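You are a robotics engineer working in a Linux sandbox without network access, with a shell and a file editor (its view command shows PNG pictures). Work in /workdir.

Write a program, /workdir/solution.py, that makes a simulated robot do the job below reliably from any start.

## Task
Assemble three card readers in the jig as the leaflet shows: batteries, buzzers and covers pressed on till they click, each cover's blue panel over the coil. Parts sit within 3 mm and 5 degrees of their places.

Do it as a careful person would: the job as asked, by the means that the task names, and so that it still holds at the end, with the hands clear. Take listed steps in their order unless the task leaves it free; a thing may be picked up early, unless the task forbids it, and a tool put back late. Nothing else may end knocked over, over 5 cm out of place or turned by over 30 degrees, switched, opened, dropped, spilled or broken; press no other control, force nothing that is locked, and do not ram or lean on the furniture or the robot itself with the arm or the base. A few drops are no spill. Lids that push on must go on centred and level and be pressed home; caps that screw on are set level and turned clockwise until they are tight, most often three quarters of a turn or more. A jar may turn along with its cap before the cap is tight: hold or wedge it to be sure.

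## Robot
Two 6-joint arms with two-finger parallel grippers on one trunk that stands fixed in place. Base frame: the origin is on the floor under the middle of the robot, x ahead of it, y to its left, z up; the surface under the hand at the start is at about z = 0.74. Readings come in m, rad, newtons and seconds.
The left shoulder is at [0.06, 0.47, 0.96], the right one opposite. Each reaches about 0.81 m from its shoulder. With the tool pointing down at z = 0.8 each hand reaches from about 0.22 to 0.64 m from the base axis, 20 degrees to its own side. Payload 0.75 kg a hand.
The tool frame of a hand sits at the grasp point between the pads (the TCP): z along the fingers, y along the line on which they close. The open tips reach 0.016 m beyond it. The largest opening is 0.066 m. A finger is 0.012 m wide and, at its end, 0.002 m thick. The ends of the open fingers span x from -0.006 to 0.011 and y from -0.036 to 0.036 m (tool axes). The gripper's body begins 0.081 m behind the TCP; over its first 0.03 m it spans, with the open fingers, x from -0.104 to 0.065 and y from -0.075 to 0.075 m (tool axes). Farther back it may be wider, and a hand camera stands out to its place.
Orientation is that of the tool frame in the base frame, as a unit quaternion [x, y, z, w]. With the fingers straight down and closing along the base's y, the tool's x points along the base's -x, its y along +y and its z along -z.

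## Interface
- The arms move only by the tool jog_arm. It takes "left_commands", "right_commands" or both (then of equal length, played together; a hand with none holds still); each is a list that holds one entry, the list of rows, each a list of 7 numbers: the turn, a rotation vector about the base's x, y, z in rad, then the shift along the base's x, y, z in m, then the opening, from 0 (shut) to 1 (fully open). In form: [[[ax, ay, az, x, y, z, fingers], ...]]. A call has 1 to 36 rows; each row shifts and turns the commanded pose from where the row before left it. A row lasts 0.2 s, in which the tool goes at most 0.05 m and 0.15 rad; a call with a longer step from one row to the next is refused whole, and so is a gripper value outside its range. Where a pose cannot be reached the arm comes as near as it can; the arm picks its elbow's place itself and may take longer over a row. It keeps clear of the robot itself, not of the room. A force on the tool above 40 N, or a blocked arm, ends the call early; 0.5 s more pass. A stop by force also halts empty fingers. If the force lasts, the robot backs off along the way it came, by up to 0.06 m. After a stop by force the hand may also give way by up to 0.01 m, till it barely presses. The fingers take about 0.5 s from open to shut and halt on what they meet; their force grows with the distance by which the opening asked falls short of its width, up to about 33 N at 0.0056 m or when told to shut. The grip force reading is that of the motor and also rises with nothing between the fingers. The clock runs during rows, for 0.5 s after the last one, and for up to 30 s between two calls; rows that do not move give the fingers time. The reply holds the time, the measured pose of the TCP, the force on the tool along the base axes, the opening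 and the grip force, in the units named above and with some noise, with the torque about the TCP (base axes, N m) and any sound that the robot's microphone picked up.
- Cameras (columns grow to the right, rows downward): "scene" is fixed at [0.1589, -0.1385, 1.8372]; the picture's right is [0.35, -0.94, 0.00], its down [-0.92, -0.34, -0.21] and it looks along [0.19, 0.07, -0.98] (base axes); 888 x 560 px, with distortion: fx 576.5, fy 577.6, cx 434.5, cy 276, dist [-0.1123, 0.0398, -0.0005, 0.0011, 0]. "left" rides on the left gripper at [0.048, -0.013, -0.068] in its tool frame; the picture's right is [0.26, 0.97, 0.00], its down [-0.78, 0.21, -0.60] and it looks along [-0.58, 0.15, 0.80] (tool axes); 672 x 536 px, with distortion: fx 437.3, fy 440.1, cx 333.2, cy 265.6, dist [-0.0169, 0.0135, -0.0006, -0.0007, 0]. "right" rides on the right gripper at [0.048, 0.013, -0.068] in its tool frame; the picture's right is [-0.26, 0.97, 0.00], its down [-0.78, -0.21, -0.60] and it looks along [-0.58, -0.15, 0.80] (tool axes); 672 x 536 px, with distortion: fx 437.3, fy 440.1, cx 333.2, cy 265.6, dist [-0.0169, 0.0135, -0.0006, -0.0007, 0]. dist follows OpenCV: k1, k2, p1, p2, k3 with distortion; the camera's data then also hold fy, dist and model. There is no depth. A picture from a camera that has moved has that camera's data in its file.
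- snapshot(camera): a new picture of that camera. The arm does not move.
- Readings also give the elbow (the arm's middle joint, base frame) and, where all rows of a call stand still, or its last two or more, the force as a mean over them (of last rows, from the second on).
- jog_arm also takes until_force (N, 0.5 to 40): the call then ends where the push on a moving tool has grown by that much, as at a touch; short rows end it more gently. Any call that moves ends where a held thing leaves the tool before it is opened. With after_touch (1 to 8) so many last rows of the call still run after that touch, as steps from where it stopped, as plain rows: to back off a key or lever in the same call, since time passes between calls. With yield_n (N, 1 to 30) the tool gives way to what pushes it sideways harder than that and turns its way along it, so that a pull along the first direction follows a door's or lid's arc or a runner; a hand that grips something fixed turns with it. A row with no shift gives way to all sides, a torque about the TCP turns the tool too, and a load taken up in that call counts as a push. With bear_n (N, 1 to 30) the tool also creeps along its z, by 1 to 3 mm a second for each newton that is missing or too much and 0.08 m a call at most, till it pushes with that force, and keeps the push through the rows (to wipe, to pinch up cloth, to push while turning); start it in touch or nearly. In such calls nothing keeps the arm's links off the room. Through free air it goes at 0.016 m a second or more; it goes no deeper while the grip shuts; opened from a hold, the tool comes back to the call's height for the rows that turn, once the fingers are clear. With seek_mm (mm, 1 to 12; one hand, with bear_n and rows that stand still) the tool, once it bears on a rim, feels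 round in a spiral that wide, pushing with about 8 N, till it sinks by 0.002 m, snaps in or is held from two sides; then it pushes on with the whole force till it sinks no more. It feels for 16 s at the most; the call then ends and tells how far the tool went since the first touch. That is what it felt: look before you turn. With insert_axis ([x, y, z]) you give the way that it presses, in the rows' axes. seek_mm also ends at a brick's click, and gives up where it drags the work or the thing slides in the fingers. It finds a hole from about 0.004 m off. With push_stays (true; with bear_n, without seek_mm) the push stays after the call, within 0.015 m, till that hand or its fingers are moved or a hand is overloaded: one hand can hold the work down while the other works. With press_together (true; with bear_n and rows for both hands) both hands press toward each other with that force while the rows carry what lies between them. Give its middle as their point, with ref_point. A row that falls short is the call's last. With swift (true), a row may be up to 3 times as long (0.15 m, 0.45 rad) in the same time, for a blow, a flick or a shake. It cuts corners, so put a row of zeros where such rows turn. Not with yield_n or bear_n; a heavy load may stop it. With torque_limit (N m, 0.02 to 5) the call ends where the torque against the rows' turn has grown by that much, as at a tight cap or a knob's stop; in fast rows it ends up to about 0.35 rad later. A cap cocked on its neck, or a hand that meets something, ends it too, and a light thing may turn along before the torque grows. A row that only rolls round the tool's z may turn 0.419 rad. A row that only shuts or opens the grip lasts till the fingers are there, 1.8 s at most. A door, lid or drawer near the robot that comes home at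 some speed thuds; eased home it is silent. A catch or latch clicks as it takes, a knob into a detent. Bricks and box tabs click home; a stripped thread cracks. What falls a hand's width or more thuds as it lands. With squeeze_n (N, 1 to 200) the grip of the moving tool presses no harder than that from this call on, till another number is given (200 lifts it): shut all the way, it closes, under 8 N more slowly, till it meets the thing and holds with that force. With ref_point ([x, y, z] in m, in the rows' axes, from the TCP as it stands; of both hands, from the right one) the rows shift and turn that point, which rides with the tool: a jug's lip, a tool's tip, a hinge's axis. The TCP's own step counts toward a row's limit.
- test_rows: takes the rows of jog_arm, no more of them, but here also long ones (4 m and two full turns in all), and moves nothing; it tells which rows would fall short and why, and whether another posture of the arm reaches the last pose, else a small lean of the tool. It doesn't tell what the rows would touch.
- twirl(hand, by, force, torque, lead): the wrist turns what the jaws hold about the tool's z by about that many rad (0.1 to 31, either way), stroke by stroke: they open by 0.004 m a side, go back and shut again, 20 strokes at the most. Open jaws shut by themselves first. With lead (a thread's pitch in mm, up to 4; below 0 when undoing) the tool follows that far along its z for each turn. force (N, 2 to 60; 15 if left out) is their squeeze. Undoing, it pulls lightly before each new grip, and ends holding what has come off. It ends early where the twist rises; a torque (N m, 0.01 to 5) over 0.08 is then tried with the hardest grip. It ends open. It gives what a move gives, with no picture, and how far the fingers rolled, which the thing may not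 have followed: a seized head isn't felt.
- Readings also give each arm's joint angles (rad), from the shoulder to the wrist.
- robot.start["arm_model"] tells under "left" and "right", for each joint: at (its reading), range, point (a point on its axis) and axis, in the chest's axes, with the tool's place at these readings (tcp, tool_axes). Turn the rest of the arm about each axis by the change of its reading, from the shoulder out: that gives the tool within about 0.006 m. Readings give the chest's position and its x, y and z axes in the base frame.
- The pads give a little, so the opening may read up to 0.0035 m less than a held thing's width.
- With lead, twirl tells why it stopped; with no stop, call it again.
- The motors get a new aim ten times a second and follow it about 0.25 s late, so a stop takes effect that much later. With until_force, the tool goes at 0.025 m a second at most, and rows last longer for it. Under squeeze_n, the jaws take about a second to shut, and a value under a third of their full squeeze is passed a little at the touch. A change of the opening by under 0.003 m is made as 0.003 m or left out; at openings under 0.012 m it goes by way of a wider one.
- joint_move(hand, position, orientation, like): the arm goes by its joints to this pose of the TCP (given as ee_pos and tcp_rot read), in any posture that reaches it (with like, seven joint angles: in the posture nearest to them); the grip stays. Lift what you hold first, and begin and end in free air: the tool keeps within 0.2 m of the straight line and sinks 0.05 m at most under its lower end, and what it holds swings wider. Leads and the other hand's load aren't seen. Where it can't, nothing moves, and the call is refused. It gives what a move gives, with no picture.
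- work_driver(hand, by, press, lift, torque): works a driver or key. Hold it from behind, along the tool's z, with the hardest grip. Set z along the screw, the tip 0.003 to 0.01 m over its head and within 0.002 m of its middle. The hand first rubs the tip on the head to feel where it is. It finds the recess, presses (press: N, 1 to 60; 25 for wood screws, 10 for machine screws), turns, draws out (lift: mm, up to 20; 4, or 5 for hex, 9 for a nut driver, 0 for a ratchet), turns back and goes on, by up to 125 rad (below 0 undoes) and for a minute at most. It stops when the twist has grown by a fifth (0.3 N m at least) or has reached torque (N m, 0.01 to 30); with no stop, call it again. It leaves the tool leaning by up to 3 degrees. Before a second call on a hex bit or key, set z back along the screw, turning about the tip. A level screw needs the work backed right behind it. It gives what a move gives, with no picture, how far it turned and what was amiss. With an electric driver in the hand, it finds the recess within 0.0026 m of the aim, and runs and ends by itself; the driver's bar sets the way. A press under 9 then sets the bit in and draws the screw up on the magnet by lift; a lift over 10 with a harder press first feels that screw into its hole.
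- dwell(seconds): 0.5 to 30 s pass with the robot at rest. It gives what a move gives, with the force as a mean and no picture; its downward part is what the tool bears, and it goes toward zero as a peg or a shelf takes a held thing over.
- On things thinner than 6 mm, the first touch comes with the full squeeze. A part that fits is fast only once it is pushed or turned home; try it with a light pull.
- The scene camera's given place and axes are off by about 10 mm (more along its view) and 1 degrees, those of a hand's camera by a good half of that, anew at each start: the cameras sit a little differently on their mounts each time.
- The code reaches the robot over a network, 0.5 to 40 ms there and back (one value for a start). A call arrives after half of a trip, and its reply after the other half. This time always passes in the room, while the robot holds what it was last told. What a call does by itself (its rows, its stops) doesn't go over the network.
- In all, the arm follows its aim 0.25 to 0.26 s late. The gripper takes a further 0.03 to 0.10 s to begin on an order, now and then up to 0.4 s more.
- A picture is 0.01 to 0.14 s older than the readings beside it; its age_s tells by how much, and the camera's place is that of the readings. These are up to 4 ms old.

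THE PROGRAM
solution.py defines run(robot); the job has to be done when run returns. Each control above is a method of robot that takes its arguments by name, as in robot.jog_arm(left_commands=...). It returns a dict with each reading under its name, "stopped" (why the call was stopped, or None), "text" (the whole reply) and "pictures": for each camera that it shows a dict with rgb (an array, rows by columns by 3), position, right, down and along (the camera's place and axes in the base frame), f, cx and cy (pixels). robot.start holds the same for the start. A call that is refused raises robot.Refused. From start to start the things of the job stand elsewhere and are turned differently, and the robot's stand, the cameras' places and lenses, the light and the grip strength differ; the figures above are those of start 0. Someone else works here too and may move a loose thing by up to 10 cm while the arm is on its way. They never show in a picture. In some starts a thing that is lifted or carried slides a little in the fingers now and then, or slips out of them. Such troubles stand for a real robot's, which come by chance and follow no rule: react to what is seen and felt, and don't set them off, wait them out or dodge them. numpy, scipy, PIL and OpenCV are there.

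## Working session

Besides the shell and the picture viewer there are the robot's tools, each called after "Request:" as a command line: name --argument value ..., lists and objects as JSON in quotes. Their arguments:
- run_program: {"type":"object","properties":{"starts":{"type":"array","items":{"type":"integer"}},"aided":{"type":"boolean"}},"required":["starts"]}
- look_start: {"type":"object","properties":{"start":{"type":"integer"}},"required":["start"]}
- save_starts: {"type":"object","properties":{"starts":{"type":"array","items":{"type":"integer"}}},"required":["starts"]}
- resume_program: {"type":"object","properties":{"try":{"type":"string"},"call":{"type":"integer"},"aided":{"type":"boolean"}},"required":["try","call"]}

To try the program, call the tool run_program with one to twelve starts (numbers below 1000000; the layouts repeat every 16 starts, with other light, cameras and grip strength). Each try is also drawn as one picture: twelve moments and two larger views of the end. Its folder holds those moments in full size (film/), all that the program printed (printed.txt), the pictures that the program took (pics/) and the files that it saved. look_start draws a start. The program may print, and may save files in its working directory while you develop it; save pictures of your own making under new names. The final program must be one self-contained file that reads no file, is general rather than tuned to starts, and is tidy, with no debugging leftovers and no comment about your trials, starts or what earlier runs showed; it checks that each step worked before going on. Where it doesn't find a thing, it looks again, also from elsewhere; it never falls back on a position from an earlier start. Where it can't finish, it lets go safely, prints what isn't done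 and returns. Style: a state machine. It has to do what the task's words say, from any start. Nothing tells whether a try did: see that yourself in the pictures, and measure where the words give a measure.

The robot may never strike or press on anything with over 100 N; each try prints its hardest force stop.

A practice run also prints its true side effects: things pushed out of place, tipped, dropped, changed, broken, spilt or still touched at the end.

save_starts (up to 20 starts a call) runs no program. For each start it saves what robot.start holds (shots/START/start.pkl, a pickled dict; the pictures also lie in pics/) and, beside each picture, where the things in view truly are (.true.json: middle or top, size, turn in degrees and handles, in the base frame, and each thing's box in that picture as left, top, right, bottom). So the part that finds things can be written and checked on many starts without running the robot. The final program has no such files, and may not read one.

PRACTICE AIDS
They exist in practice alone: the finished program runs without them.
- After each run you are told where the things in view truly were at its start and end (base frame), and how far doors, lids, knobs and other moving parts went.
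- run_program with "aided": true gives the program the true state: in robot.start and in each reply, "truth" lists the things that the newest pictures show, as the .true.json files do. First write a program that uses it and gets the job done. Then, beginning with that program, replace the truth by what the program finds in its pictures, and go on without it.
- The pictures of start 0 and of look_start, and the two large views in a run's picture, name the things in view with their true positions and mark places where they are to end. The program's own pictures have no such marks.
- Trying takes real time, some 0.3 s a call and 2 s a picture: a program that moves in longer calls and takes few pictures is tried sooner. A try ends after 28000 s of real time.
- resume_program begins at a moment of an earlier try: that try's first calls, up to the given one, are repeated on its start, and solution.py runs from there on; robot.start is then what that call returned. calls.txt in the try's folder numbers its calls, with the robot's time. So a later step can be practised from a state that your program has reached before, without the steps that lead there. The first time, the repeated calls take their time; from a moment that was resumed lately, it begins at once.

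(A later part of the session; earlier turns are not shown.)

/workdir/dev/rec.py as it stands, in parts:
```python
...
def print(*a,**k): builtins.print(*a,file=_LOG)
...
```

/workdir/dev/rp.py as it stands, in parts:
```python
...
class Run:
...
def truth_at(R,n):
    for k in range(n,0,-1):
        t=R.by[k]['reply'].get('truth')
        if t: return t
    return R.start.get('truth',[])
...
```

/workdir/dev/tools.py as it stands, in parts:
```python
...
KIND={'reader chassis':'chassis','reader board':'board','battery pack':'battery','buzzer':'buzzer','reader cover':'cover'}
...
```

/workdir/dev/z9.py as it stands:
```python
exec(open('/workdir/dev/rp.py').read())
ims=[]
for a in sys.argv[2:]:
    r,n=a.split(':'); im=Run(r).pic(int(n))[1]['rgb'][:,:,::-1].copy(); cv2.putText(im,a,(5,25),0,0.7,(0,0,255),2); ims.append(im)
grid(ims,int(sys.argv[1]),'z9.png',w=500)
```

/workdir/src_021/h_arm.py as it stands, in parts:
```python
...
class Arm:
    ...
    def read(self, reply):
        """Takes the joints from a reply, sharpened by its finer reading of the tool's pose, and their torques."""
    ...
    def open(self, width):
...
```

Request:
run_program --starts '[112,113,114,115,116,117,118,119,120,121,122,123]' --aided true

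```text
start 112: the program ran to its end; ended at 1504 s after 1137 calls; force stops 0; side effects: none; picture: runs/022_start112/film.png
truly, at the start (base frame, m): reader chassis middle [0.518, 0.172, 0.749], turned -83.0 degrees; reader board middle [0.363, 0.278, 0.756], turned -93.0 degrees; reader chassis middle [0.552, 0.274, 0.749], turned -108.0 degrees; reader board middle [0.363, 0.2, 0.756], turned -88.0 degrees; reader chassis middle [0.467, 0.373, 0.749], turned 82.0 degrees; reader board middle [0.363, 0.122, 0.756], turned -86.0 degrees; battery pack middle [0.336, -0.122, 0.747], turned -59.0 degrees; buzzer middle [0.326, -0.181, 0.747], turned 144.0 degrees; reader cover middle [0.477, -0.244, 0.75], turned -94.0 degrees; battery pack middle [0.342, -0.309, 0.747], turned -17.0 degrees; buzzer middle [0.327, -0.075, 0.747], turned -95.0 degrees; reader cover middle [0.472, -0.375, 0.75], turned -76.0 degrees; battery pack middle [0.379, -0.014, 0.747], turned -133.0 degrees; buzzer middle [0.385, -0.43, 0.747], turned -81.0 degrees; reader cover middle [0.613, -0.454, 0.75], turned -86.0 degrees; leaflet middle [0.669, -0.013, 0.887], turned -94.0 degrees
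truly, at the end (base frame, m): reader chassis middle [0.508, 0.05, 0.766], turned -90.0 degrees; reader chassis middle [0.508, -0.13, 0.766], turned -90.0 degrees; reader chassis middle [0.508, -0.039, 0.766], turned -90.0 degrees; reader cover middle [0.508, 0.05, 0.777], turned -90.0 degrees; reader cover middle [0.508, -0.13, 0.777], turned -90.0 degrees; reader cover middle [0.508, -0.039, 0.777], turned -90.0 degrees; untested board middle [0.306, -0.846, 0.777], turned -90.0 degrees; untested board middle [0.41, -0.846, 0.777], turned -90.0 degrees
grip: the fingers did not close on the battery
grip: the fingers did not close on the battery
grip: the battery is not under the hand
set_down: the battery has turned in the fingers
bring: SABOTAGE buzzer row 10/21
bring: SABOTAGE cover row 7/11
All three card readers are assembled.
END t=1504 calls=1137 cpu=187

start 113: the program ran to its end; ended at 1119 s after 910 calls; force stops 0; side effects: none; picture: runs/022_start113/film.png
truly, at the start (base frame, m): reader chassis middle [0.518, 0.267, 0.749], turned -90.0 degrees; reader board middle [0.363, 0.378, 0.756], turned -93.0 degrees; reader chassis middle [0.483, 0.368, 0.749], turned -95.0 degrees; reader board middle [0.363, 0.3, 0.756], turned -88.0 degrees; reader chassis middle [0.559, 0.546, 0.749], turned 1.0 degrees; reader board middle [0.366, 0.223, 0.756], turned -85.0 degrees; battery pack middle [0.267, 0.079, 0.747], turned 162.0 degrees; buzzer middle [0.318, 0.044, 0.747], turned 108.0 degrees; reader cover middle [0.509, -0.177, 0.75], turned -76.0 degrees; battery pack middle [0.375, 0.12, 0.747], turned 39.0 degrees; buzzer middle [0.579, -0.346, 0.747], turned -68.0 degrees; reader cover middle [0.327, -0.109, 0.75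], turned 72.0 degrees; battery pack middle [0.585, -0.266, 0.747], turned 100.0 degrees; buzzer middle [0.427, -0.296, 0.747], turned -155.0 degrees; reader cover middle [0.387, -0.392, 0.75], turned 35.0 degrees; leaflet middle [0.685, 0.058, 0.887], turned -89.0 degrees
truly, at the end (base frame, m): reader chassis middle [0.508, 0.06, 0.766], turned -90.0 degrees; reader chassis middle [0.508, -0.03, 0.766], turned -90.0 degrees; reader chassis middle [0.508, 0.15, 0.766], turned -90.0 degrees; reader cover middle [0.508, 0.06, 0.777], turned -90.0 degrees; reader cover middle [0.508, 0.15, 0.777], turned -90.0 degrees; reader cover middle [0.508, -0.03, 0.777], turned -90.0 degrees; untested board middle [0.306, -0.746, 0.777], turned -90.0 degrees; untested board middle [0.41, -0.746, 0.777], turned -90.0 degrees; small board tray middle [0.358, -0.82, 0.772], turned -90.0 degrees
PLAN ['chassis', 'cover']
bring: SABOTAGE chassis row 3/9
bring: SABOTAGE cover row 22/30
All three card readers are assembled.
END t=1119 calls=910 cpu=127

start 114: the program ran to its end; ended at 1219 s after 940 calls; force stops 0; side effects: none; picture: runs/022_start114/film.png
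truly, at the start (base frame, m): reader chassis middle [0.479, 0.257, 0.749], turned -82.0 degrees; reader board middle [0.363, 0.378, 0.756], turned -93.0 degrees; reader chassis middle [0.53, 0.361, 0.749], turned -104.0 degrees; reader board middle [0.363, 0.3, 0.756], turned -88.0 degrees; reader chassis middle [0.593, 0.496, 0.749], turned 100.0 degrees; reader board middle [0.364, 0.227, 0.756], turned -88.0 degrees; battery pack middle [0.304, 0.063, 0.747], turned 132.0 degrees; buzzer middle [0.29, -0.078, 0.747], turned -84.0 degrees; reader cover middle [0.496, -0.207, 0.75], turned 140.0 degrees; battery pack middle [0.295, 0.157, 0.747], turned 91.0 degrees; buzzer middle [0.336, -0.053, 0.747], turned 164.0 degrees; reader cover middle [0.416, -0.368, 0.75], turned -179.0 degrees; battery pack middle [0.401, 0.056, 0.747], turned 0.0 degrees; buzzer middle [0.334, -0.107, 0.747], turned 157.0 degrees; reader cover middle [0.34, -0.207, 0.75], turned 166.0 degrees; leaflet middle [0.682, 0.06, 0.887], turned -90.0 degrees
truly, at the end (base frame, m): reader chassis middle [0.507, 0.061, 0.766], turned -90.0 degrees; reader chassis middle [0.508, -0.03, 0.766], turned -90.0 degrees; reader chassis middle [0.508, 0.15, 0.766], turned -90.0 degrees; reader board middle [0.53, 0.061, 0.774], turned -90.0 degrees; battery pack middle [0.477, 0.073, 0.774], turned -90.0 degrees; reader cover middle [0.508, 0.15, 0.777], turned -90.0 degrees; buzzer middle [0.475, 0.048, 0.773], turned 163.0 degrees; reader cover middle [0.508, -0.03, 0.777], turned -90.0 degrees; reader cover middle [0.509, -0.116, 0.752], turned 76.0 degrees; untested board middle [0.306, -0.746, 0.777], turned -90.0 degrees; untested board middle [0.41, -0.746, 0.777], turned -90.0 degrees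; untested board middle [0.306, -0.82, 0.777], turned -90.0 degrees; small board tray middle [0.358, -0.82, 0.772], turned -90.0 degrees; untested board middle [0.41, -0.82, 0.777], turned -90.0 degrees
PLAN ['buzzer', 'cover']
bring: SABOTAGE buzzer row 3/8
bring: SABOTAGE cover row 17/18
Not done: the cover of reader 2
END t=1219 calls=940 cpu=169

start 115: the program ran to its end; ended at 594 s after 469 calls; force stops 0; side effects: none; picture: runs/022_start115/film.png
truly, at the start (base frame, m): reader chassis middle [0.478, 0.229, 0.749], turned -115.0 degrees; reader board middle [0.363, 0.328, 0.756], turned -93.0 degrees; reader chassis middle [0.656, 0.354, 0.749], turned 111.0 degrees; reader board middle [0.361, 0.253, 0.756], turned -91.0 degrees; reader chassis middle [0.489, 0.448, 0.749], turned 119.0 degrees; reader board middle [0.36, 0.166, 0.756], turned -89.0 degrees; battery pack middle [0.292, -0.146, 0.747], turned 101.0 degrees; buzzer middle [0.351, 0.036, 0.747], turned -84.0 degrees; reader cover middle [0.399, -0.167, 0.75], turned 76.0 degrees; battery pack middle [0.39, -0.029, 0.747], turned -112.0 degrees; buzzer middle [0.376, 0.082, 0.747], turned -61.0 degrees; reader cover middle [0.639, -0.299, 0.75], turned 2.0 degrees; battery pack middle [0.372, -0.25, 0.747], turned -86.0 degrees; buzzer middle [0.417, -0.349, 0.747], turned -63.0 degrees; reader cover middle [0.478, -0.454, 0.75], turned 109.0 degrees
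truly, at the end (base frame, m): reader chassis middle [0.508, 0.01, 0.766], turned -90.0 degrees; reader board middle [0.531, -0.079, 0.774], turned -90.0 degrees; reader chassis middle [0.509, -0.079, 0.766], turned -90.0 degrees; reader board middle [0.53, 0.011, 0.774], turned -90.0 degrees; reader chassis middle [0.508, 0.1, 0.766], turned -90.0 degrees; battery pack middle [0.292, -0.146, 0.747], turned 101.0 degrees; buzzer middle [0.351, 0.036, 0.747], turned -84.0 degrees; reader cover middle [0.399, -0.168, 0.75], turned 76.0 degrees; battery pack middle [0.39, -0.029, 0.747], turned -112.0 degrees; reader cover middle [0.639, -0.299, 0.75], turned 2.0 degrees; battery pack middle [0.329, -0.028, 0.749], turned -166.0 degrees; buzzer middle [0.417, -0.349, 0.747], turned -63.0 degrees; reader cover middle [0.478, -0.454, 0.75], turned 109.0 degrees; untested board middle [0.41, -0.796, 0.777], turned -90.0 degrees
put_aside: no room for the battery on the bench
put_aside: no room for the battery on the bench
put_aside: no room for the battery on the bench
put_aside: no room for the battery on the bench
put_aside: no room for the battery on the bench
put_aside: no room for the battery on the bench
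Not done: the battery of reader 1, the battery of reader 2, the battery of reader 3, the buzzer of reader 1, t
END t=594 calls=469 cpu=87

start 116: the program ran to its end; ended at 1055 s after 750 calls; force stops 0; side effects: none; picture: runs/022_start116/film.png
truly, at the start (base frame, m): reader chassis middle [0.692, 0.456, 0.749], turned 142.0 degrees; reader board middle [0.413, 0.278, 0.756], turned -93.0 degrees; reader chassis middle [0.638, 0.239, 0.749], turned -126.0 degrees; reader board middle [0.413, 0.2, 0.756], turned -88.0 degrees; reader chassis middle [0.474, 0.398, 0.749], turned -9.0 degrees; reader board middle [0.413, 0.123, 0.756], turned -89.0 degrees; battery pack middle [0.487, -0.341, 0.747], turned -8.0 degrees; buzzer middle [0.514, -0.473, 0.747], turned 136.0 degrees; reader cover middle [0.428, -0.529, 0.75], turned 134.0 degrees; battery pack middle [0.436, 0.042, 0.747], turned -156.0 degrees; buzzer middle [0.453, -0.431, 0.747], turned 52.0 degrees; reader cover middle [0.604, -0.421, 0.75], turned 5.0 degrees; battery pack middle [0.333, 0.162, 0.747], turned 160.0 degrees; buzzer middle [0.332, -0.037, 0.747], turned 162.0 degrees; reader cover middle [0.481, -0.258, 0.75], turned 94.0 degrees
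truly, at the end (base frame, m): reader chassis middle [0.559, -0.039, 0.766], turned -90.0 degrees; reader board middle [0.579, -0.131, 0.774], turned -90.0 degrees; reader chassis middle [0.557, -0.131, 0.766], turned -90.0 degrees; reader board middle [0.581, -0.039, 0.774], turned -90.0 degrees; reader chassis middle [0.558, 0.05, 0.766], turned -90.0 degrees; reader board middle [0.58, 0.051, 0.774], turned -89.0 degrees; battery pack middle [0.527, -0.118, 0.774], turned -89.0 degrees; reader cover middle [0.428, -0.529, 0.75], turned 134.0 degrees; battery pack middle [0.529, -0.027, 0.774], turned -89.0 degrees; buzzer middle [0.525, -0.143, 0.773], turned -3.0 degrees; reader cover middle [0.604, -0.421, 0.75], turned 5.0 degrees; battery pack middle [0.528, 0.063, 0.774], turned -90.0 degrees; reader cover middle [0.481, -0.258, 0.75], turned 94.0 degrees
PLAN ['board', 'battery', 'buzzer', 'cover']
bring: SABOTAGE board row 17/18
bring: SABOTAGE battery row 18/32
bring: SABOTAGE buzzer row 5/6
Not done: the buzzer of reader 1, the cover of reader 1, the cover of reader 2, the cover of reader 3
END t=1055 calls=750 cpu=172

start 117: the program ran to its end; ended at 1109 s after 901 calls; force stops 0; side effects: none; picture: runs/022_start117/film.png
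truly, at the start (base frame, m): reader chassis middle [0.29, 0.105, 0.749], turned -2.0 degrees; reader board middle [0.362, 0.231, 0.756], turned -98.0 degrees; reader chassis middle [0.396, 0.386, 0.749], turned 109.0 degrees; reader board middle [0.363, 0.15, 0.756], turned -88.0 degrees; reader chassis middle [0.535, 0.257, 0.749], turned -128.0 degrees; reader board middle [0.363, 0.072, 0.756], turned -86.0 degrees; battery pack middle [0.296, -0.105, 0.747], turned 92.0 degrees; buzzer middle [0.585, -0.302, 0.747], turned -30.0 degrees; reader cover middle [0.507, -0.288, 0.75], turned -29.0 degrees; battery pack middle [0.331, -0.182, 0.747], turned -68.0 degrees; buzzer middle [0.487, -0.519, 0.747], turned -47.0 degrees; reader cover middle [0.424, -0.4, 0.75], turned -92.0 degrees; battery pack middle [0.467, 0.101, 0.747], turned -139.0 degrees; buzzer middle [0.402, -0.115, 0.747], turned -145.0 degrees; reader cover middle [0.612, -0.465, 0.75], turned -80.0 degrees; leaflet middle [0.687, -0.097, 0.887], turned -90.0 degrees
truly, at the end (base frame, m): reader chassis middle [0.508, -0.089, 0.766], turned -90.0 degrees; reader chassis middle [0.508, 0.0, 0.766], turned -90.0 degrees; reader chassis middle [0.508, -0.18, 0.766], turned -90.0 degrees; buzzer middle [0.476, -0.012, 0.773], turned -12.0 degrees; reader cover middle [0.508, -0.089, 0.777], turned -90.0 degrees; reader cover middle [0.508, -0.18, 0.777], turned -90.0 degrees; battery pack middle [0.478, 0.013, 0.774], turned 90.0 degrees; reader cover middle [0.508, 0.0, 0.777], turned -90.0 degrees
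PLAN ['battery', 'buzzer', 'cover']
bring: SABOTAGE battery row 31/33
inspect: the battery of reader 1 does not sit in its place
bring: SABOTAGE buzzer row 4/10
choose: no way to bring a buzzer to its place
choose: no way to bring a buzzer to its place
All three card readers are assembled.
END t=1109 calls=901 cpu=138

start 118: the program ran to its end; ended at 1238 s after 1013 calls; force stops 0; side effects: none; picture: runs/022_start118/film.png
truly, at the start (base frame, m): reader chassis middle [0.47, 0.144, 0.749], turned 55.0 degrees; reader board middle [0.313, 0.228, 0.756], turned -93.0 degrees; reader chassis middle [0.299, 0.351, 0.749], turned 164.0 degrees; reader board middle [0.313, 0.15, 0.756], turned -88.0 degrees; reader chassis middle [0.421, 0.303, 0.749], turned -7.0 degrees; reader board middle [0.313, 0.072, 0.756], turned -86.0 degrees; battery pack middle [0.321, -0.085, 0.747], turned -140.0 degrees; buzzer middle [0.392, -0.394, 0.747], turned -101.0 degrees; reader cover middle [0.339, -0.336, 0.75], turned -92.0 degrees; battery pack middle [0.341, -0.469, 0.747], turned -46.0 degrees; buzzer middle [0.59, -0.37, 0.747], turned -172.0 degrees; reader cover middle [0.46, -0.385, 0.75], turned -8.0 degrees; buzzer middle [0.26, -0.118, 0.747], turned -178.0 degrees; reader cover middle [0.442, -0.571, 0.75], turned 33.0 degrees; leaflet middle [0.611, -0.088, 0.887], turned -90.0 degrees
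truly, at the end (base frame, m): reader chassis middle [0.458, -0.089, 0.766], turned -90.0 degrees; reader chassis middle [0.458, 0.0, 0.766], turned -90.0 degrees; reader cover middle [0.458, -0.18, 0.777], turned -90.0 degrees; reader cover middle [0.458, -0.089, 0.777], turned -90.0 degrees; reader cover middle [0.458, -0.001, 0.791], turned -90.0 degrees
bring: SABOTAGE buzzer row 8/14
bring: SABOTAGE cover row 19/35
grip: the fingers do not get down beside the cover
grip: the fingers do not get down beside the cover
grip: the fingers did not close on the cover
inspect: the cover of reader 1 does not sit in its place
Not done: the cover of reader 1
END t=1238 calls=1013 cpu=186

start 119: the program ran to its end; ended at 1242 s after 1008 calls; force stops 0; side effects: none; picture: runs/022_start119/film.png
truly, at the start (base frame, m): reader chassis middle [0.512, 0.063, 0.749], turned 76.0 degrees; reader board middle [0.36, 0.18, 0.756], turned -90.0 degrees; reader chassis middle [0.493, 0.196, 0.749], turned -167.0 degrees; reader board middle [0.363, 0.1, 0.756], turned -88.0 degrees; reader chassis middle [0.612, 0.252, 0.749], turned 39.0 degrees; reader board middle [0.363, 0.022, 0.756], turned -86.0 degrees; battery pack middle [0.337, -0.133, 0.747], turned 150.0 degrees; buzzer middle [0.385, -0.131, 0.747], turned 159.0 degrees; reader cover middle [0.433, -0.347, 0.75], turned -121.0 degrees; battery pack middle [0.329, -0.065, 0.747], turned -107.0 degrees; buzzer middle [0.489, -0.446, 0.747], turned -66.0 degrees; reader cover middle [0.374, -0.564, 0.75], turned -89.0 degrees; battery pack middle [0.636, -0.398, 0.747], turned 71.0 degrees; buzzer middle [0.325, -0.288, 0.747], turned -74.0 degrees; reader cover middle [0.499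, -0.561, 0.75], turned 180.0 degrees; leaflet middle [0.672, -0.104, 0.887], turned -87.0 degrees
truly, at the end (base frame, m): reader chassis middle [0.507, -0.23, 0.766], turned -90.0 degrees; reader chassis middle [0.507, -0.05, 0.766], turned -90.0 degrees; reader board middle [0.53, -0.05, 0.774], turned -90.0 degrees; reader chassis middle [0.509, -0.139, 0.766], turned -90.0 degrees; reader cover middle [0.507, -0.23, 0.777], turned -90.0 degrees; buzzer middle [0.475, -0.063, 0.773], turned 102.0 degrees; reader cover middle [0.507, -0.05, 0.777], turned -90.0 degrees; reader cover middle [0.509, -0.139, 0.777], turned -90.0 degrees
PLAN ['board', 'battery', 'buzzer', 'cover']
bring: SABOTAGE board row 2/6
bring: SABOTAGE battery row 2/5
bring: SABOTAGE buzzer row 3/8
All three card readers are assembled.
END t=1242 calls=1008 cpu=147

start 120: the program ran to its end; ended at 1243 s after 954 calls; force stops 0; side effects: none; picture: runs/022_start120/film.png
truly, at the start (base frame, m): reader chassis middle [0.432, 0.275, 0.749], turned 78.0 degrees; reader board middle [0.313, 0.383, 0.756], turned -92.0 degrees; reader chassis middle [0.472, 0.372, 0.749], turned -85.0 degrees; reader board middle [0.313, 0.3, 0.756], turned -88.0 degrees; reader chassis middle [0.6, 0.511, 0.749], turned -149.0 degrees; reader board middle [0.311, 0.219, 0.756], turned -90.0 degrees; battery pack middle [0.245, 0.147, 0.747], turned 95.0 degrees; buzzer middle [0.523, -0.384, 0.747], turned 10.0 degrees; reader cover middle [0.559, -0.248, 0.75], turned -60.0 degrees; battery pack middle [0.401, -0.153, 0.747], turned 6.0 degrees; buzzer middle [0.316, -0.101, 0.747], turned -136.0 degrees; reader cover middle [0.328, -0.195, 0.75], turned 168.0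 degrees; battery pack middle [0.249, -0.013, 0.747], turned 146.0 degrees; buzzer middle [0.593, -0.373, 0.747], turned -29.0 degrees; reader cover middle [0.319, -0.334, 0.75], turned 85.0 degrees; leaflet middle [0.613, 0.06, 0.887], turned -89.0 degrees
truly, at the end (base frame, m): reader chassis middle [0.457, 0.06, 0.766], turned -90.0 degrees; reader chassis middle [0.459, 0.149, 0.766], turned -90.0 degrees; reader board middle [0.48, 0.06, 0.774], turned -90.0 degrees; reader chassis middle [0.459, -0.029, 0.766], turned -90.0 degrees; buzzer middle [0.425, 0.048, 0.773], turned -102.0 degrees; reader cover middle [0.459, 0.149, 0.777], turned -90.0 degrees; reader cover middle [0.459, -0.029, 0.777], turned -90.0 degrees; battery pack middle [0.427, 0.073, 0.774], turned 91.0 degrees; reader cover middle [0.466, -0.025, 0.798], turned -125.0 degrees; untested board middle [0.256, -0.746, 0.777], turned -90.0 degrees; untested board middle [0.36, -0.746, 0.777], turned -90.0 degrees; untested board middle [0.36, -0.82, 0.777], turned -90.0 degrees; small board tray middle [0.308, -0.82, 0.772], turned -90.0 degrees
PLAN ['board', 'battery', 'buzzer', 'cover']
bring: SABOTAGE board row 6/8
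bring: SABOTAGE battery row 15/16
bring: SABOTAGE buzzer row 6/18
inspect: the buzzer of reader 1 does not sit in its place
bring: SABOTAGE cover row 23/28
Not done: the cover of reader 2
END t=1243 calls=954 cpu=187

start 121: the program ran to its end; ended at 1634 s after 1261 calls; force stops 0; side effects: none; picture: runs/022_start121/film.png
truly, at the start (base frame, m): reader chassis middle [0.486, 0.198, 0.749], turned 152.0 degrees; reader board middle [0.363, 0.278, 0.756], turned -93.0 degrees; reader chassis middle [0.275, 0.236, 0.749], turned -179.0 degrees; reader board middle [0.361, 0.2, 0.756], turned -93.0 degrees; reader chassis middle [0.651, 0.432, 0.749], turned -159.0 degrees; reader board middle [0.363, 0.122, 0.756], turned -86.0 degrees; battery pack middle [0.352, -0.03, 0.747], turned -58.0 degrees; buzzer middle [0.299, -0.144, 0.747], turned 69.0 degrees; reader cover middle [0.391, -0.186, 0.75], turned -122.0 degrees; battery pack middle [0.359, -0.348, 0.747], turned -16.0 degrees; buzzer middle [0.29, -0.345, 0.747], turned 83.0 degrees; reader cover middle [0.54, -0.346, 0.75], turned -117.0 degrees; battery pack middle [0.302, 0.025, 0.747], turned -9.0 degrees; buzzer middle [0.487, -0.216, 0.747], turned 50.0 degrees; reader cover middle [0.501, -0.516, 0.75], turned 132.0 degrees; leaflet middle [0.675, -0.003, 0.887], turned -89.0 degrees
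truly, at the end (base frame, m): reader chassis middle [0.509, 0.05, 0.766], turned -90.0 degrees; reader chassis middle [0.508, -0.13, 0.766], turned -90.0 degrees; reader chassis middle [0.508, -0.04, 0.766], turned -90.0 degrees; reader cover middle [0.508, -0.13, 0.777], turned -90.0 degrees; reader cover middle [0.508, -0.04, 0.777], turned -90.0 degrees; reader cover middle [0.509, 0.05, 0.777], turned -90.0 degrees; untested board middle [0.306, -0.846, 0.777], turned -90.0 degrees; untested board middle [0.41, -0.846, 0.777], turned -90.0 degrees
grip: the fingers did not close on the buzzer
grip: the fingers did not close on the buzzer
grip: the buzzer is not under the hand
grip: the buzzer is not under the hand
grip: the fingers did not close on the buzzer
bring: SABOTAGE cover row 16/23
All three card readers are assembled.
END t=1634 calls=1261 cpu=260

start 122: the program ran to its end; ended at 1061 s after 862 calls; force stops 0; side effects: none; picture: runs/022_start122/film.png
truly, at the start (base frame, m): reader chassis middle [0.433, 0.235, 0.749], turned 80.0 degrees; reader board middle [0.313, 0.326, 0.756], turned -93.0 degrees; reader chassis middle [0.571, 0.305, 0.749], turned -94.0 degrees; reader board middle [0.313, 0.25, 0.756], turned -88.0 degrees; reader chassis middle [0.515, 0.422, 0.749], turned -44.0 degrees; reader board middle [0.313, 0.172, 0.756], turned -86.0 degrees; battery pack middle [0.358, -0.19, 0.747], turned 128.0 degrees; buzzer middle [0.497, -0.17, 0.747], turned -103.0 degrees; reader cover middle [0.362, -0.342, 0.75], turned 134.0 degrees; battery pack middle [0.318, -0.006, 0.747], turned 43.0 degrees; buzzer middle [0.231, -0.056, 0.747], turned -126.0 degrees; reader cover middle [0.534, -0.273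, 0.75], turned 47.0 degrees; battery pack middle [0.304, 0.082, 0.747], turned 18.0 degrees; buzzer middle [0.257, -0.303, 0.747], turned -28.0 degrees; reader cover middle [0.439, -0.455, 0.75], turned -100.0 degrees; leaflet middle [0.627, 0.028, 0.887], turned -93.0 degrees
truly, at the end (base frame, m): reader chassis middle [0.457, 0.101, 0.766], turned -90.0 degrees; reader chassis middle [0.458, -0.079, 0.766], turned -90.0 degrees; reader chassis middle [0.458, 0.011, 0.766], turned -90.0 degrees; reader cover middle [0.458, 0.011, 0.777], turned -90.0 degrees; reader cover middle [0.458, -0.079, 0.777], turned -90.0 degrees; reader cover middle [0.457, 0.101, 0.777], turned -90.0 degrees; untested board middle [0.256, -0.796, 0.777], turned -90.0 degrees; untested board middle [0.36, -0.796, 0.777], turned -90.0 degrees
PLAN ['board', 'battery', 'buzzer', 'cover']
bring: SABOTAGE board row 19/20
bring: SABOTAGE battery row 3/7
bring: SABOTAGE buzzer row 6/15
bring: SABOTAGE cover row 9/14
All three card readers are assembled.
END t=1061 calls=862 cpu=134

start 123: the program ran to its end; ended at 1044 s after 743 calls; force stops 0; side effects: none; picture: runs/022_start123/film.png
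truly, at the start (base frame, m): reader chassis middle [0.466, 0.288, 0.749], turned 17.0 degrees; reader board middle [0.413, 0.18, 0.756], turned -97.0 degrees; reader chassis middle [0.637, 0.138, 0.749], turned -105.0 degrees; reader board middle [0.413, 0.1, 0.756], turned -88.0 degrees; reader chassis middle [0.332, 0.205, 0.749], turned 6.0 degrees; reader board middle [0.413, 0.022, 0.756], turned -86.0 degrees; battery pack middle [0.526, 0.097, 0.747], turned 91.0 degrees; buzzer middle [0.452, -0.149, 0.747], turned -117.0 degrees; reader cover middle [0.383, -0.365, 0.75], turned 155.0 degrees; battery pack middle [0.346, -0.101, 0.747], turned 94.0 degrees; buzzer middle [0.537, -0.339, 0.747], turned 36.0 degrees; reader cover middle [0.396, -0.546, 0.75], turned -176.0 degrees; battery pack middle [0.482, 0.045, 0.747], turned 34.0 degrees; buzzer middle [0.534, -0.566, 0.747], turned -38.0 degrees; reader cover middle [0.501, -0.427, 0.75], turned 16.0 degrees; leaflet middle [0.732, -0.14, 0.887], turned -90.0 degrees
truly, at the end (base frame, m): reader chassis middle [0.558, -0.23, 0.766], turned -90.0 degrees; reader board middle [0.579, -0.051, 0.774], turned -90.0 degrees; reader chassis middle [0.558, -0.139, 0.766], turned -90.0 degrees; reader board middle [0.579, -0.23, 0.774], turned -90.0 degrees; reader chassis middle [0.558, -0.05, 0.766], turned -90.0 degrees; reader board middle [0.58, -0.139, 0.774], turned -90.0 degrees; battery pack middle [0.528, -0.037, 0.774], turned -89.0 degrees; buzzer middle [0.373, 0.193, 0.748], turned 76.0 degrees; reader cover middle [0.383, -0.365, 0.75], turned 155.0 degrees; battery pack middle [0.528, -0.217, 0.774], turned 89.0 degrees; buzzer middle [0.526, -0.152, 0.773], turned 57.0 degrees;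 reader cover middle [0.396, -0.546, 0.75], turned -176.0 degrees; battery pack middle [0.528, -0.127, 0.774], turned 91.0 degrees; buzzer middle [0.526, -0.242, 0.773], turned -2.0 degrees; reader cover middle [0.501, -0.427, 0.75], turned 16.0 degrees
PLAN ['battery', 'buzzer', 'cover']
bring: SABOTAGE battery row 5/6
bring: SABOTAGE buzzer row 4/6
Not done: the buzzer of reader 1, the cover of reader 1, the cover of reader 2, the cover of reader 3
END t=1044 calls=743 cpu=188
```

```bash
cd /workdir; cat > pf <<'E'
#!/bin/bash
# pf RUN pattern [n] : log from the last line matching the pattern, without motion lines
./pl $1 | grep -v -E '^ (line|lower|lean|open)' | awk -v p="$2" '$0~p{n=NR} {a[NR]=$0} END{for(i=n-2;i<=NR;i++)print a[i]}' | head -${3:-40} | cut -c1-170
E
chmod +x pf; for r in 114 120; do echo == $r; ./pf 022_start$r 'SABOTAGE cover' 22; done; for r in 116 123; do echo == $r; ./pf 022_start$r 'SABOTAGE buzzer' 26; done; echo == 115; ./pf 022_start115 'SABOTAGE batt' 40
```

```text
== 114
 look #708 r: cove q0.94 s0
[#708 896s] BRING 
bring: SABOTAGE cover row 17/18
[#710 902s] RECOVER 
 forget cove(516,-43)
 look #715 r: jig q0.80 s0, chas q0.46 s2, chas q0.60 s1, boar q0.95 s1, boar q0.70 s1, batt q0.95 s3, buzz q0.84 s0
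[#715 905s] SEARCH 
 look #717 r: leaf q1.00 s0, jig q0.76 s2, chas q0.68 s1, chas q0.78 s0, boar q0.92 s1, boar q0.83 s0, batt q0.97 s0, buzz q0.89 s0, buzz q0.97 s0, cove q0.89 s2
[#717 914s] SEARCH 
 unseen #719 buzz(487,41)
 look #719 r: leaf q0.85 s2, jig q0.73 s3, chas q0.59 s2, chas q0.64 s0, chas q0.61 s0, boar q0.81 s1, boar q0.84 s1, boar q0.84 s1, batt q0.97 s1, batt q0.91 s0, batt q0
[#719 920s] SEARCH 
 unseen #721 batt(489,65)
 unseen #721 buzz(488,-49)
 unseen #721 buzz(487,41)
 look #721 r: jig q0.68 s2, chas q0.61 s0, chas q0.71 s0, boar q0.84 s0, batt q0.87 s1
[#721 926s] SEARCH 
 look #724 l: 
[#724 935s] SEARCH 
 look #726 l: 
[#726 939s] PREVIEW 
 look #729 r: jig q0.58 s5, boar q0.89 s1, boar q0.76 s1, batt q1.00 s1, buzz q0.96 s1
== 120
 look #839 r: cove q1.00 s0
[#839 1093s] BRING 
bring: SABOTAGE cover row 23/28
[#841 1100s] RECOVER 
 forget cove(448,24)
 unseen #845 cove(455,-31)
 unseen #845 buzz(423,136)
 look #845 r: leaf q1.00 s0, jig q0.68 s0, chas q0.53 s3, chas q0.74 s0, boar q0.86 s1, boar q0.74 s0, batt q0.95 s1, buzz q0.73 s0
[#845 1103s] SEARCH 
 unseen #847 cove(455,-31)
 unseen #847 chas(454,60)
 unseen #847 batt(424,72)
 unseen #847 buzz(422,48)
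 look #847 r: leaf q0.86 s3, jig q0.68 s1, boar q0.67 s0, cove q0.90 s0
[#847 1109s] SEARCH 
 look #849 r: leaf q0.90 s0, jig q0.78 s2, cove q0.51 s1, chas q0.61 s0, chas q0.75 s0, boar q0.78 s0, batt q0.93 s0, batt q0.90 s0, buzz q0.78 s0, buzz q0.82 s0
[#849 1113s] SEARCH 
 look #851 r: cove q1.00 s1
[#851 1118s] SEARCH 
 look #853 r: leaf q0.95 s4, jig q0.76 s1, cove q0.52 s1, chas q0.61 s0, chas q0.73 s0, boar q0.80 s0, boar q0.85 s0, batt q0.97 s0, batt q0.94 s0, buzz q0.85 s0, buzz q0
[#853 1122s] SEARCH 
 look #855 r: cove q1.00 s0
== 116
 look #608 r: buzz q0.86 s0
[#608 822s] BRING 
bring: SABOTAGE buzzer row 5/6
[#610 825s] RECOVER 
 forget buzz(522,-146)
 look #615 r: leaf q0.99 s4, jig q0.78 s2, chas q0.72 s1, boar q0.89 s1, batt q0.87 s0, cove q0.99 s1, cove q0.97 s0
[#615 830s] SEARCH 
 look #617 r: jig q0.79 s1, chas q0.72 s0, chas q0.76 s1, boar q0.95 s0, boar q0.86 s0, batt q0.85 s0, batt q1.00 s0, batt q0.94 s1
[#617 836s] SEARCH 
 look #619 r: leaf q1.00 s0, jig q0.73 s2, chas q0.79 s1, chas q0.70 s0, chas q0.67 s0, boar q0.84 s1, boar q0.91 s0, boar q0.77 s0, batt q1.00 s0, batt q0.97 s0, batt q0
[#619 840s] SEARCH 
 look #621 r: jig q0.77 s1, batt q1.00 s0
[#621 847s] SEARCH 
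 look #623 r: leaf q1.00 s0, jig q0.84 s1, chas q0.73 s0, chas q0.67 s0, chas q0.78 s0, boar q0.95 s0, boar q0.80 s0, boar q0.91 s0, batt q1.00 s0, batt q0.98 s0, batt q0
[#623 851s] SEARCH 
 look #625 r: cove q1.00 s1, cove q1.00 s0, buzz q0.97 s0, buzz q1.00 s0
[#625 858s] APPROACH right buzz(455,-431) pitch 0 -> nest 2 cost 0.3
 look #627 r: buzz q0.73 s0
[#627 865s] GRIP 
 held #641 q0.86 n81 s1 [0.4 -0.2 -0.6 -0.9 -1.4 -0.0]
 look #641 r: buzz q0.86 s1
[#641 876s] BRING 
[#642 880s] INSERT 
 look #643 r: jig q0.81 s1, chas q0.65 s1, chas q0.71 s0, boar q0.76 s5
 look #648 r: jig q0.70 s1, chas q0.68 s0, chas q0.71 s0, boar q0.78 s2, batt q0.96 s0
 #658 None ['heard: snap']
== 123
 look #595 r: buzz q0.87 s1, jig q0.71 s1, batt q0.96 s0
[#595 787s] BRING 
bring: SABOTAGE buzzer row 4/6
[#597 790s] RECOVER 
 forget buzz(525,-152)
 look #602 r: jig q0.84 s1, chas q0.70 s3, chas q0.74 s1, boar q0.91 s1, boar q0.90 s2, batt q1.00 s0, batt q0.94 s0, cove q0.99 s1, cove q0.93 s0, cove q0.91 s0, buzz q0
[#602 794s] SEARCH 
 look #604 r: leaf q1.00 s0, jig q0.81 s1, chas q0.71 s0, chas q0.65 s0, boar q0.96 s1, boar q0.82 s0, batt q1.00 s0, batt q1.00 s0, buzz q1.00 s0
[#604 801s] SEARCH 
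 look #607 l: 
[#607 810s] SEARCH 
 look #609 l: 
[#609 812s] SEARCH 
 look #612 r: leaf q1.00 s0, jig q0.83 s1, chas q0.77 s0, chas q0.73 s1, chas q0.81 s0, boar q0.98 s0, boar q0.85 s1, boar q0.88 s0, batt q0.97 s0, batt q0.97 s0, batt q0
[#612 818s] SEARCH 
 look #614 r: leaf q0.98 s0, jig q0.83 s0, chas q0.71 s0, boar q0.97 s1, batt q0.93 s1, cove q1.00 s0, cove q0.99 s0, buzz q0.98 s0, buzz q1.00 s0
[#614 824s] APPROACH right buzz(532,-566) pitch 0 -> nest 2 cost 0.3
 look #616 r: cove q0.98 s0, buzz q0.81 s0
[#616 832s] GRIP 
 held #632 q0.90 n79 s1 [-0.3 -0.2 -0.4 0.9 -1.6 -0.0]
 look #632 r: buzz q0.90 s1
[#632 846s] BRING 
[#633 848s] INSERT 
 look #634 r: jig q0.84 s3, batt q0.69 s17
 look #638 r: jig q0.76 s2, batt q0.72 s15
 #648 None ['heard: snap']
== 115
 look #379 r: batt q0.86 s1, cove q1.00 s0
[#379 460s] BRING 
bring: SABOTAGE battery row 12/27
[#381 465s] RECOVER 
 forget batt(443,-155)
 look #386 r: leaf q0.93 s0, jig q0.77 s3, chas q0.72 s1, boar q0.78 s0, cove q1.00 s0, cove q1.00 s2
 new batt(479,-172) batt q0.73 s1 z14 t92 FALLEN
[#386 469s] VISIT 
 forget batt(479,-172)
 look #388 r: chas q0.80 s0, boar q0.87 s3
[#388 474s] SEARCH 
 look #390 r: leaf q1.00 s1, jig q0.85 s1, chas q0.70 s1, chas q0.63 s1, chas q0.86 s0, boar q0.93 s1, boar q0.96 s0, boar q0.91 s0, cove q1.00 s0, cove q0.99 s0, batt q0
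 new batt(481,-172) batt q0.97 s2 z14 t92 FALLEN
[#390 479s] VISIT 
 forget batt(481,-172)
 look #392 r: cove q1.00 s1
 new batt(482,-173) batt q0.91 s8 z10 t92 FALLEN
 offset [-277.8 -1.3 -14.6 -1.2 91.9 2.6]
 offset [-188.5 -0.4 -14.7 -1.0 91.9 2.6]
 offset [-98.9 -0.9 -15.5 -1.0 91.7 3.0]
[#392 485s] APPROACH right batt(482,-173) pitch -20 -> spot [330.0 -40.0] cost 37.2 turn 90 rest 90
 look #394 r: cove q0.97 s0, batt q0.75 s1
[#395 492s] GRIP 
 held #409 q0.65 n78 s5 [-1.6 0.6 0.7 0.8 0.6 -0.6]
 look #409 r: batt q0.65 s5, cove q0.96 s0
[#409 503s] BRING 
[#410 508s] SET_DOWN 
 held #411 q0.68 n79 s1 [-1.5 0.1 0.1 0.2 0.3 -0.7]
 look #411 r: batt q0.68 s1, batt q0.96 s1
 forget batt(337,-38)
 look #423 r: batt q0.89 s0
 new batt(323,-39) batt q0.93 s2 z10 t80 FALLEN
[#423 518s] VISIT 
 forget batt(323,-39)
 look #426 l: cove q0.99 s0, batt q1.00 s0
 new batt(322,-41) batt q0.66 s2 z9 t88 FALLEN
 offset [-148.3 159.2 -17.2 56.1 74.9 -58.1]
 offset [-58.5 159.7 -16.8 56.3 74.9 -58.2]
 offset [30.4 159.8 -16.6 56.4 75.0 -57.8]
[#426 527s] APPROACH right batt(322,-41) pitch 25 -> spot [300.0 -210.0] cost 25.8 turn 90 rest 24
```

```bash
cd /workdir && export OMP_NUM_THREADS=1 OPENBLAS_NUM_THREADS=1; ./pl 022_start115 | awk '/#426 527s/{f=1} f' | head -48 | cut -c1-150; cat > dev/t5.py <<'E'
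exec(open('/workdir/dev/rp.py').read())
# truth of one kind at some calls
for a in sys.argv[2:]:
    r,n=a.split(':'); R=Run(r); print(a,[(list(np.round(np.array(t['centre'])*1e3).astype(int).tolist()),t.get('yaw'),t.get('tilt',0)) for t in truth_at(R,int(n)) if KIND.get(t['name'])==sys.argv[1]])
E
python3 dev/t5.py buzzer 022_start116:615 022_start116:617 022_start116:619 022_start116:623 022_start116:625 022_start116:740  022_start123:602 022_start123:604 022_start123:607 022_start123:609 022_start123:612; python3 dev/t5.py cover 022_start114:715 022_start114:717 022_start120:845;  python3 dev/z9.py 3 022_start114:715 022_start114:717 022_start114:719 022_start120:845 022_start120:847 022_start120:849 022_start116:615 022_start116:619 022_start123:602
```

```text
[#426 527s] APPROACH right batt(322,-41) pitch 25 -> spot [300.0 -210.0] cost 25.8 turn 90 rest 24
 FLIPPED batt(337,-37) t93
 look #429 r: batt q0.82 s9, batt q1.00 s0
[#429 540s] APPROACH right batt(337,-37) pitch 20 -> spot [290.0 -230.0] cost 26.8 turn 90 rest 24
 look #431 r: batt q0.98 s1, batt q0.99 s1, buzz q0.88 s0
[#431 551s] GRIP 
 line [0.4 1.8 2.3 0.6 -0.2 -0.1]
 lower 2 h-0.0 [-0.1 0.5 0.0 0.3 -0.1 -0.0]
 lower 1 h0.2 [0.6 0.3 -0.2 -0.5 -0.3 -0.6]
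 lower 4 h0.2 [0.1 0.8 -0.2 -0.3 -0.4 -0.9]
 open 0.0 -> 31.0
 line [-0.1 0.0 1.5 -0.0 -0.1 0.2]
 held #444 q0.61 n147 s0 [0.3 0.0 0.2 -0.5 -0.3 0.3]
 look #444 r: batt q0.61 s0, batt q0.97 s0, buzz q0.92 s1
[#444 562s] BRING 
[#444 562s] PUT_ASIDE 
put_aside: no room for the battery on the bench
[#444 562s] RECOVER 
[#446 564s] PUT_ASIDE 
put_aside: no room for the battery on the bench
[#446 564s] RECOVER 
[#446 564s] PUT_ASIDE 
put_aside: no room for the battery on the bench
[#446 564s] RECOVER 
[#446 564s] PUT_ASIDE 
put_aside: no room for the battery on the bench
[#446 564s] RECOVER 
[#446 564s] PUT_ASIDE 
put_aside: no room for the battery on the bench
[#446 564s] RECOVER 
[#446 564s] PUT_ASIDE 
put_aside: no room for the battery on the bench
[#446 564s] RECOVER 
[#446 564s] PUT_ASIDE 
put_aside: no room for the battery on the bench
[#446 564s] RECOVER 
[#446 564s] PUT_ASIDE 
put_aside: no room for the battery on the bench
[#446 564s] RECOVER 
[#446 564s] PUT_ASIDE 
put_aside: no room for the battery on the bench
[#446 564s] RECOVER 
[#446 564s] PUT_ASIDE 
put_aside: no room for the battery on the bench
[#446 564s] RECOVER 
[#446 564s] PUT_ASIDE 
put_aside: no room for the battery on the bench
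[#446 564s] RECOVER 
022_start116:615 [([514, -473, 747], 136.0, 0), ([453, -431, 747], 52.0, 0), ([335, -169, 748], -179.0, 91)]
022_start116:617 [([514, -473, 747], 136.0, 0), ([453, -431, 747], 52.0, 0), ([335, -169, 748], -179.0, 91)]
022_start116:619 [([514, -473, 747], 136.0, 0), ([453, -431, 747], 52.0, 0), ([335, -169, 748], -179.0, 91)]
022_start116:623 [([514, -473, 747], 136.0, 0), ([453, -431, 747], 52.0, 0), ([335, -169, 748], -179.0, 91)]
022_start116:625 [([514, -473, 747], 136.0, 0), ([453, -431, 747], 52.0, 0), ([335, -169, 748], -179.0, 91)]
022_start116:740 [([527, -52, 773], -162.0, 0), ([525, -143, 773], -3.0, 0), ([335, -169, 748], -179.0, 91)]
022_start123:602 [([537, -339, 747], 36.0, 0), ([534, -566, 747], -38.0, 0)]
022_start123:604 [([537, -339, 747], 36.0, 0), ([534, -566, 747], -38.0, 0)]
022_start123:607 [([373, 193, 748], 76.0, 91), ([537, -339, 747], 36.0, 0), ([534, -566, 747], -38.0, 0)]
022_start123:609 [([373, 193, 748], 76.0, 91), ([537, -339, 747], 36.0, 0), ([534, -566, 747], -38.0, 0)]
022_start123:612 [([373, 193, 748], 76.0, 91), ([537, -339, 747], 36.0, 0), ([534, -566, 747], -38.0, 0)]
022_start114:715 [([496, -208, 750], 140.0, 0), ([416, -368, 750], -179.0, 0), ([495, -125, 762], 88.0, 153)]
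022_start114:717 [([496, -208, 750], 140.0, 0), ([416, -368, 750], -179.0, 0), ([495, -125, 762], 88.0, 153)]
022_start120:845 [([559, -248, 750], -60.0, 0), ([459, -29, 777], -90.0, 0), ([466, -25, 798], -125.0, 0)]
```

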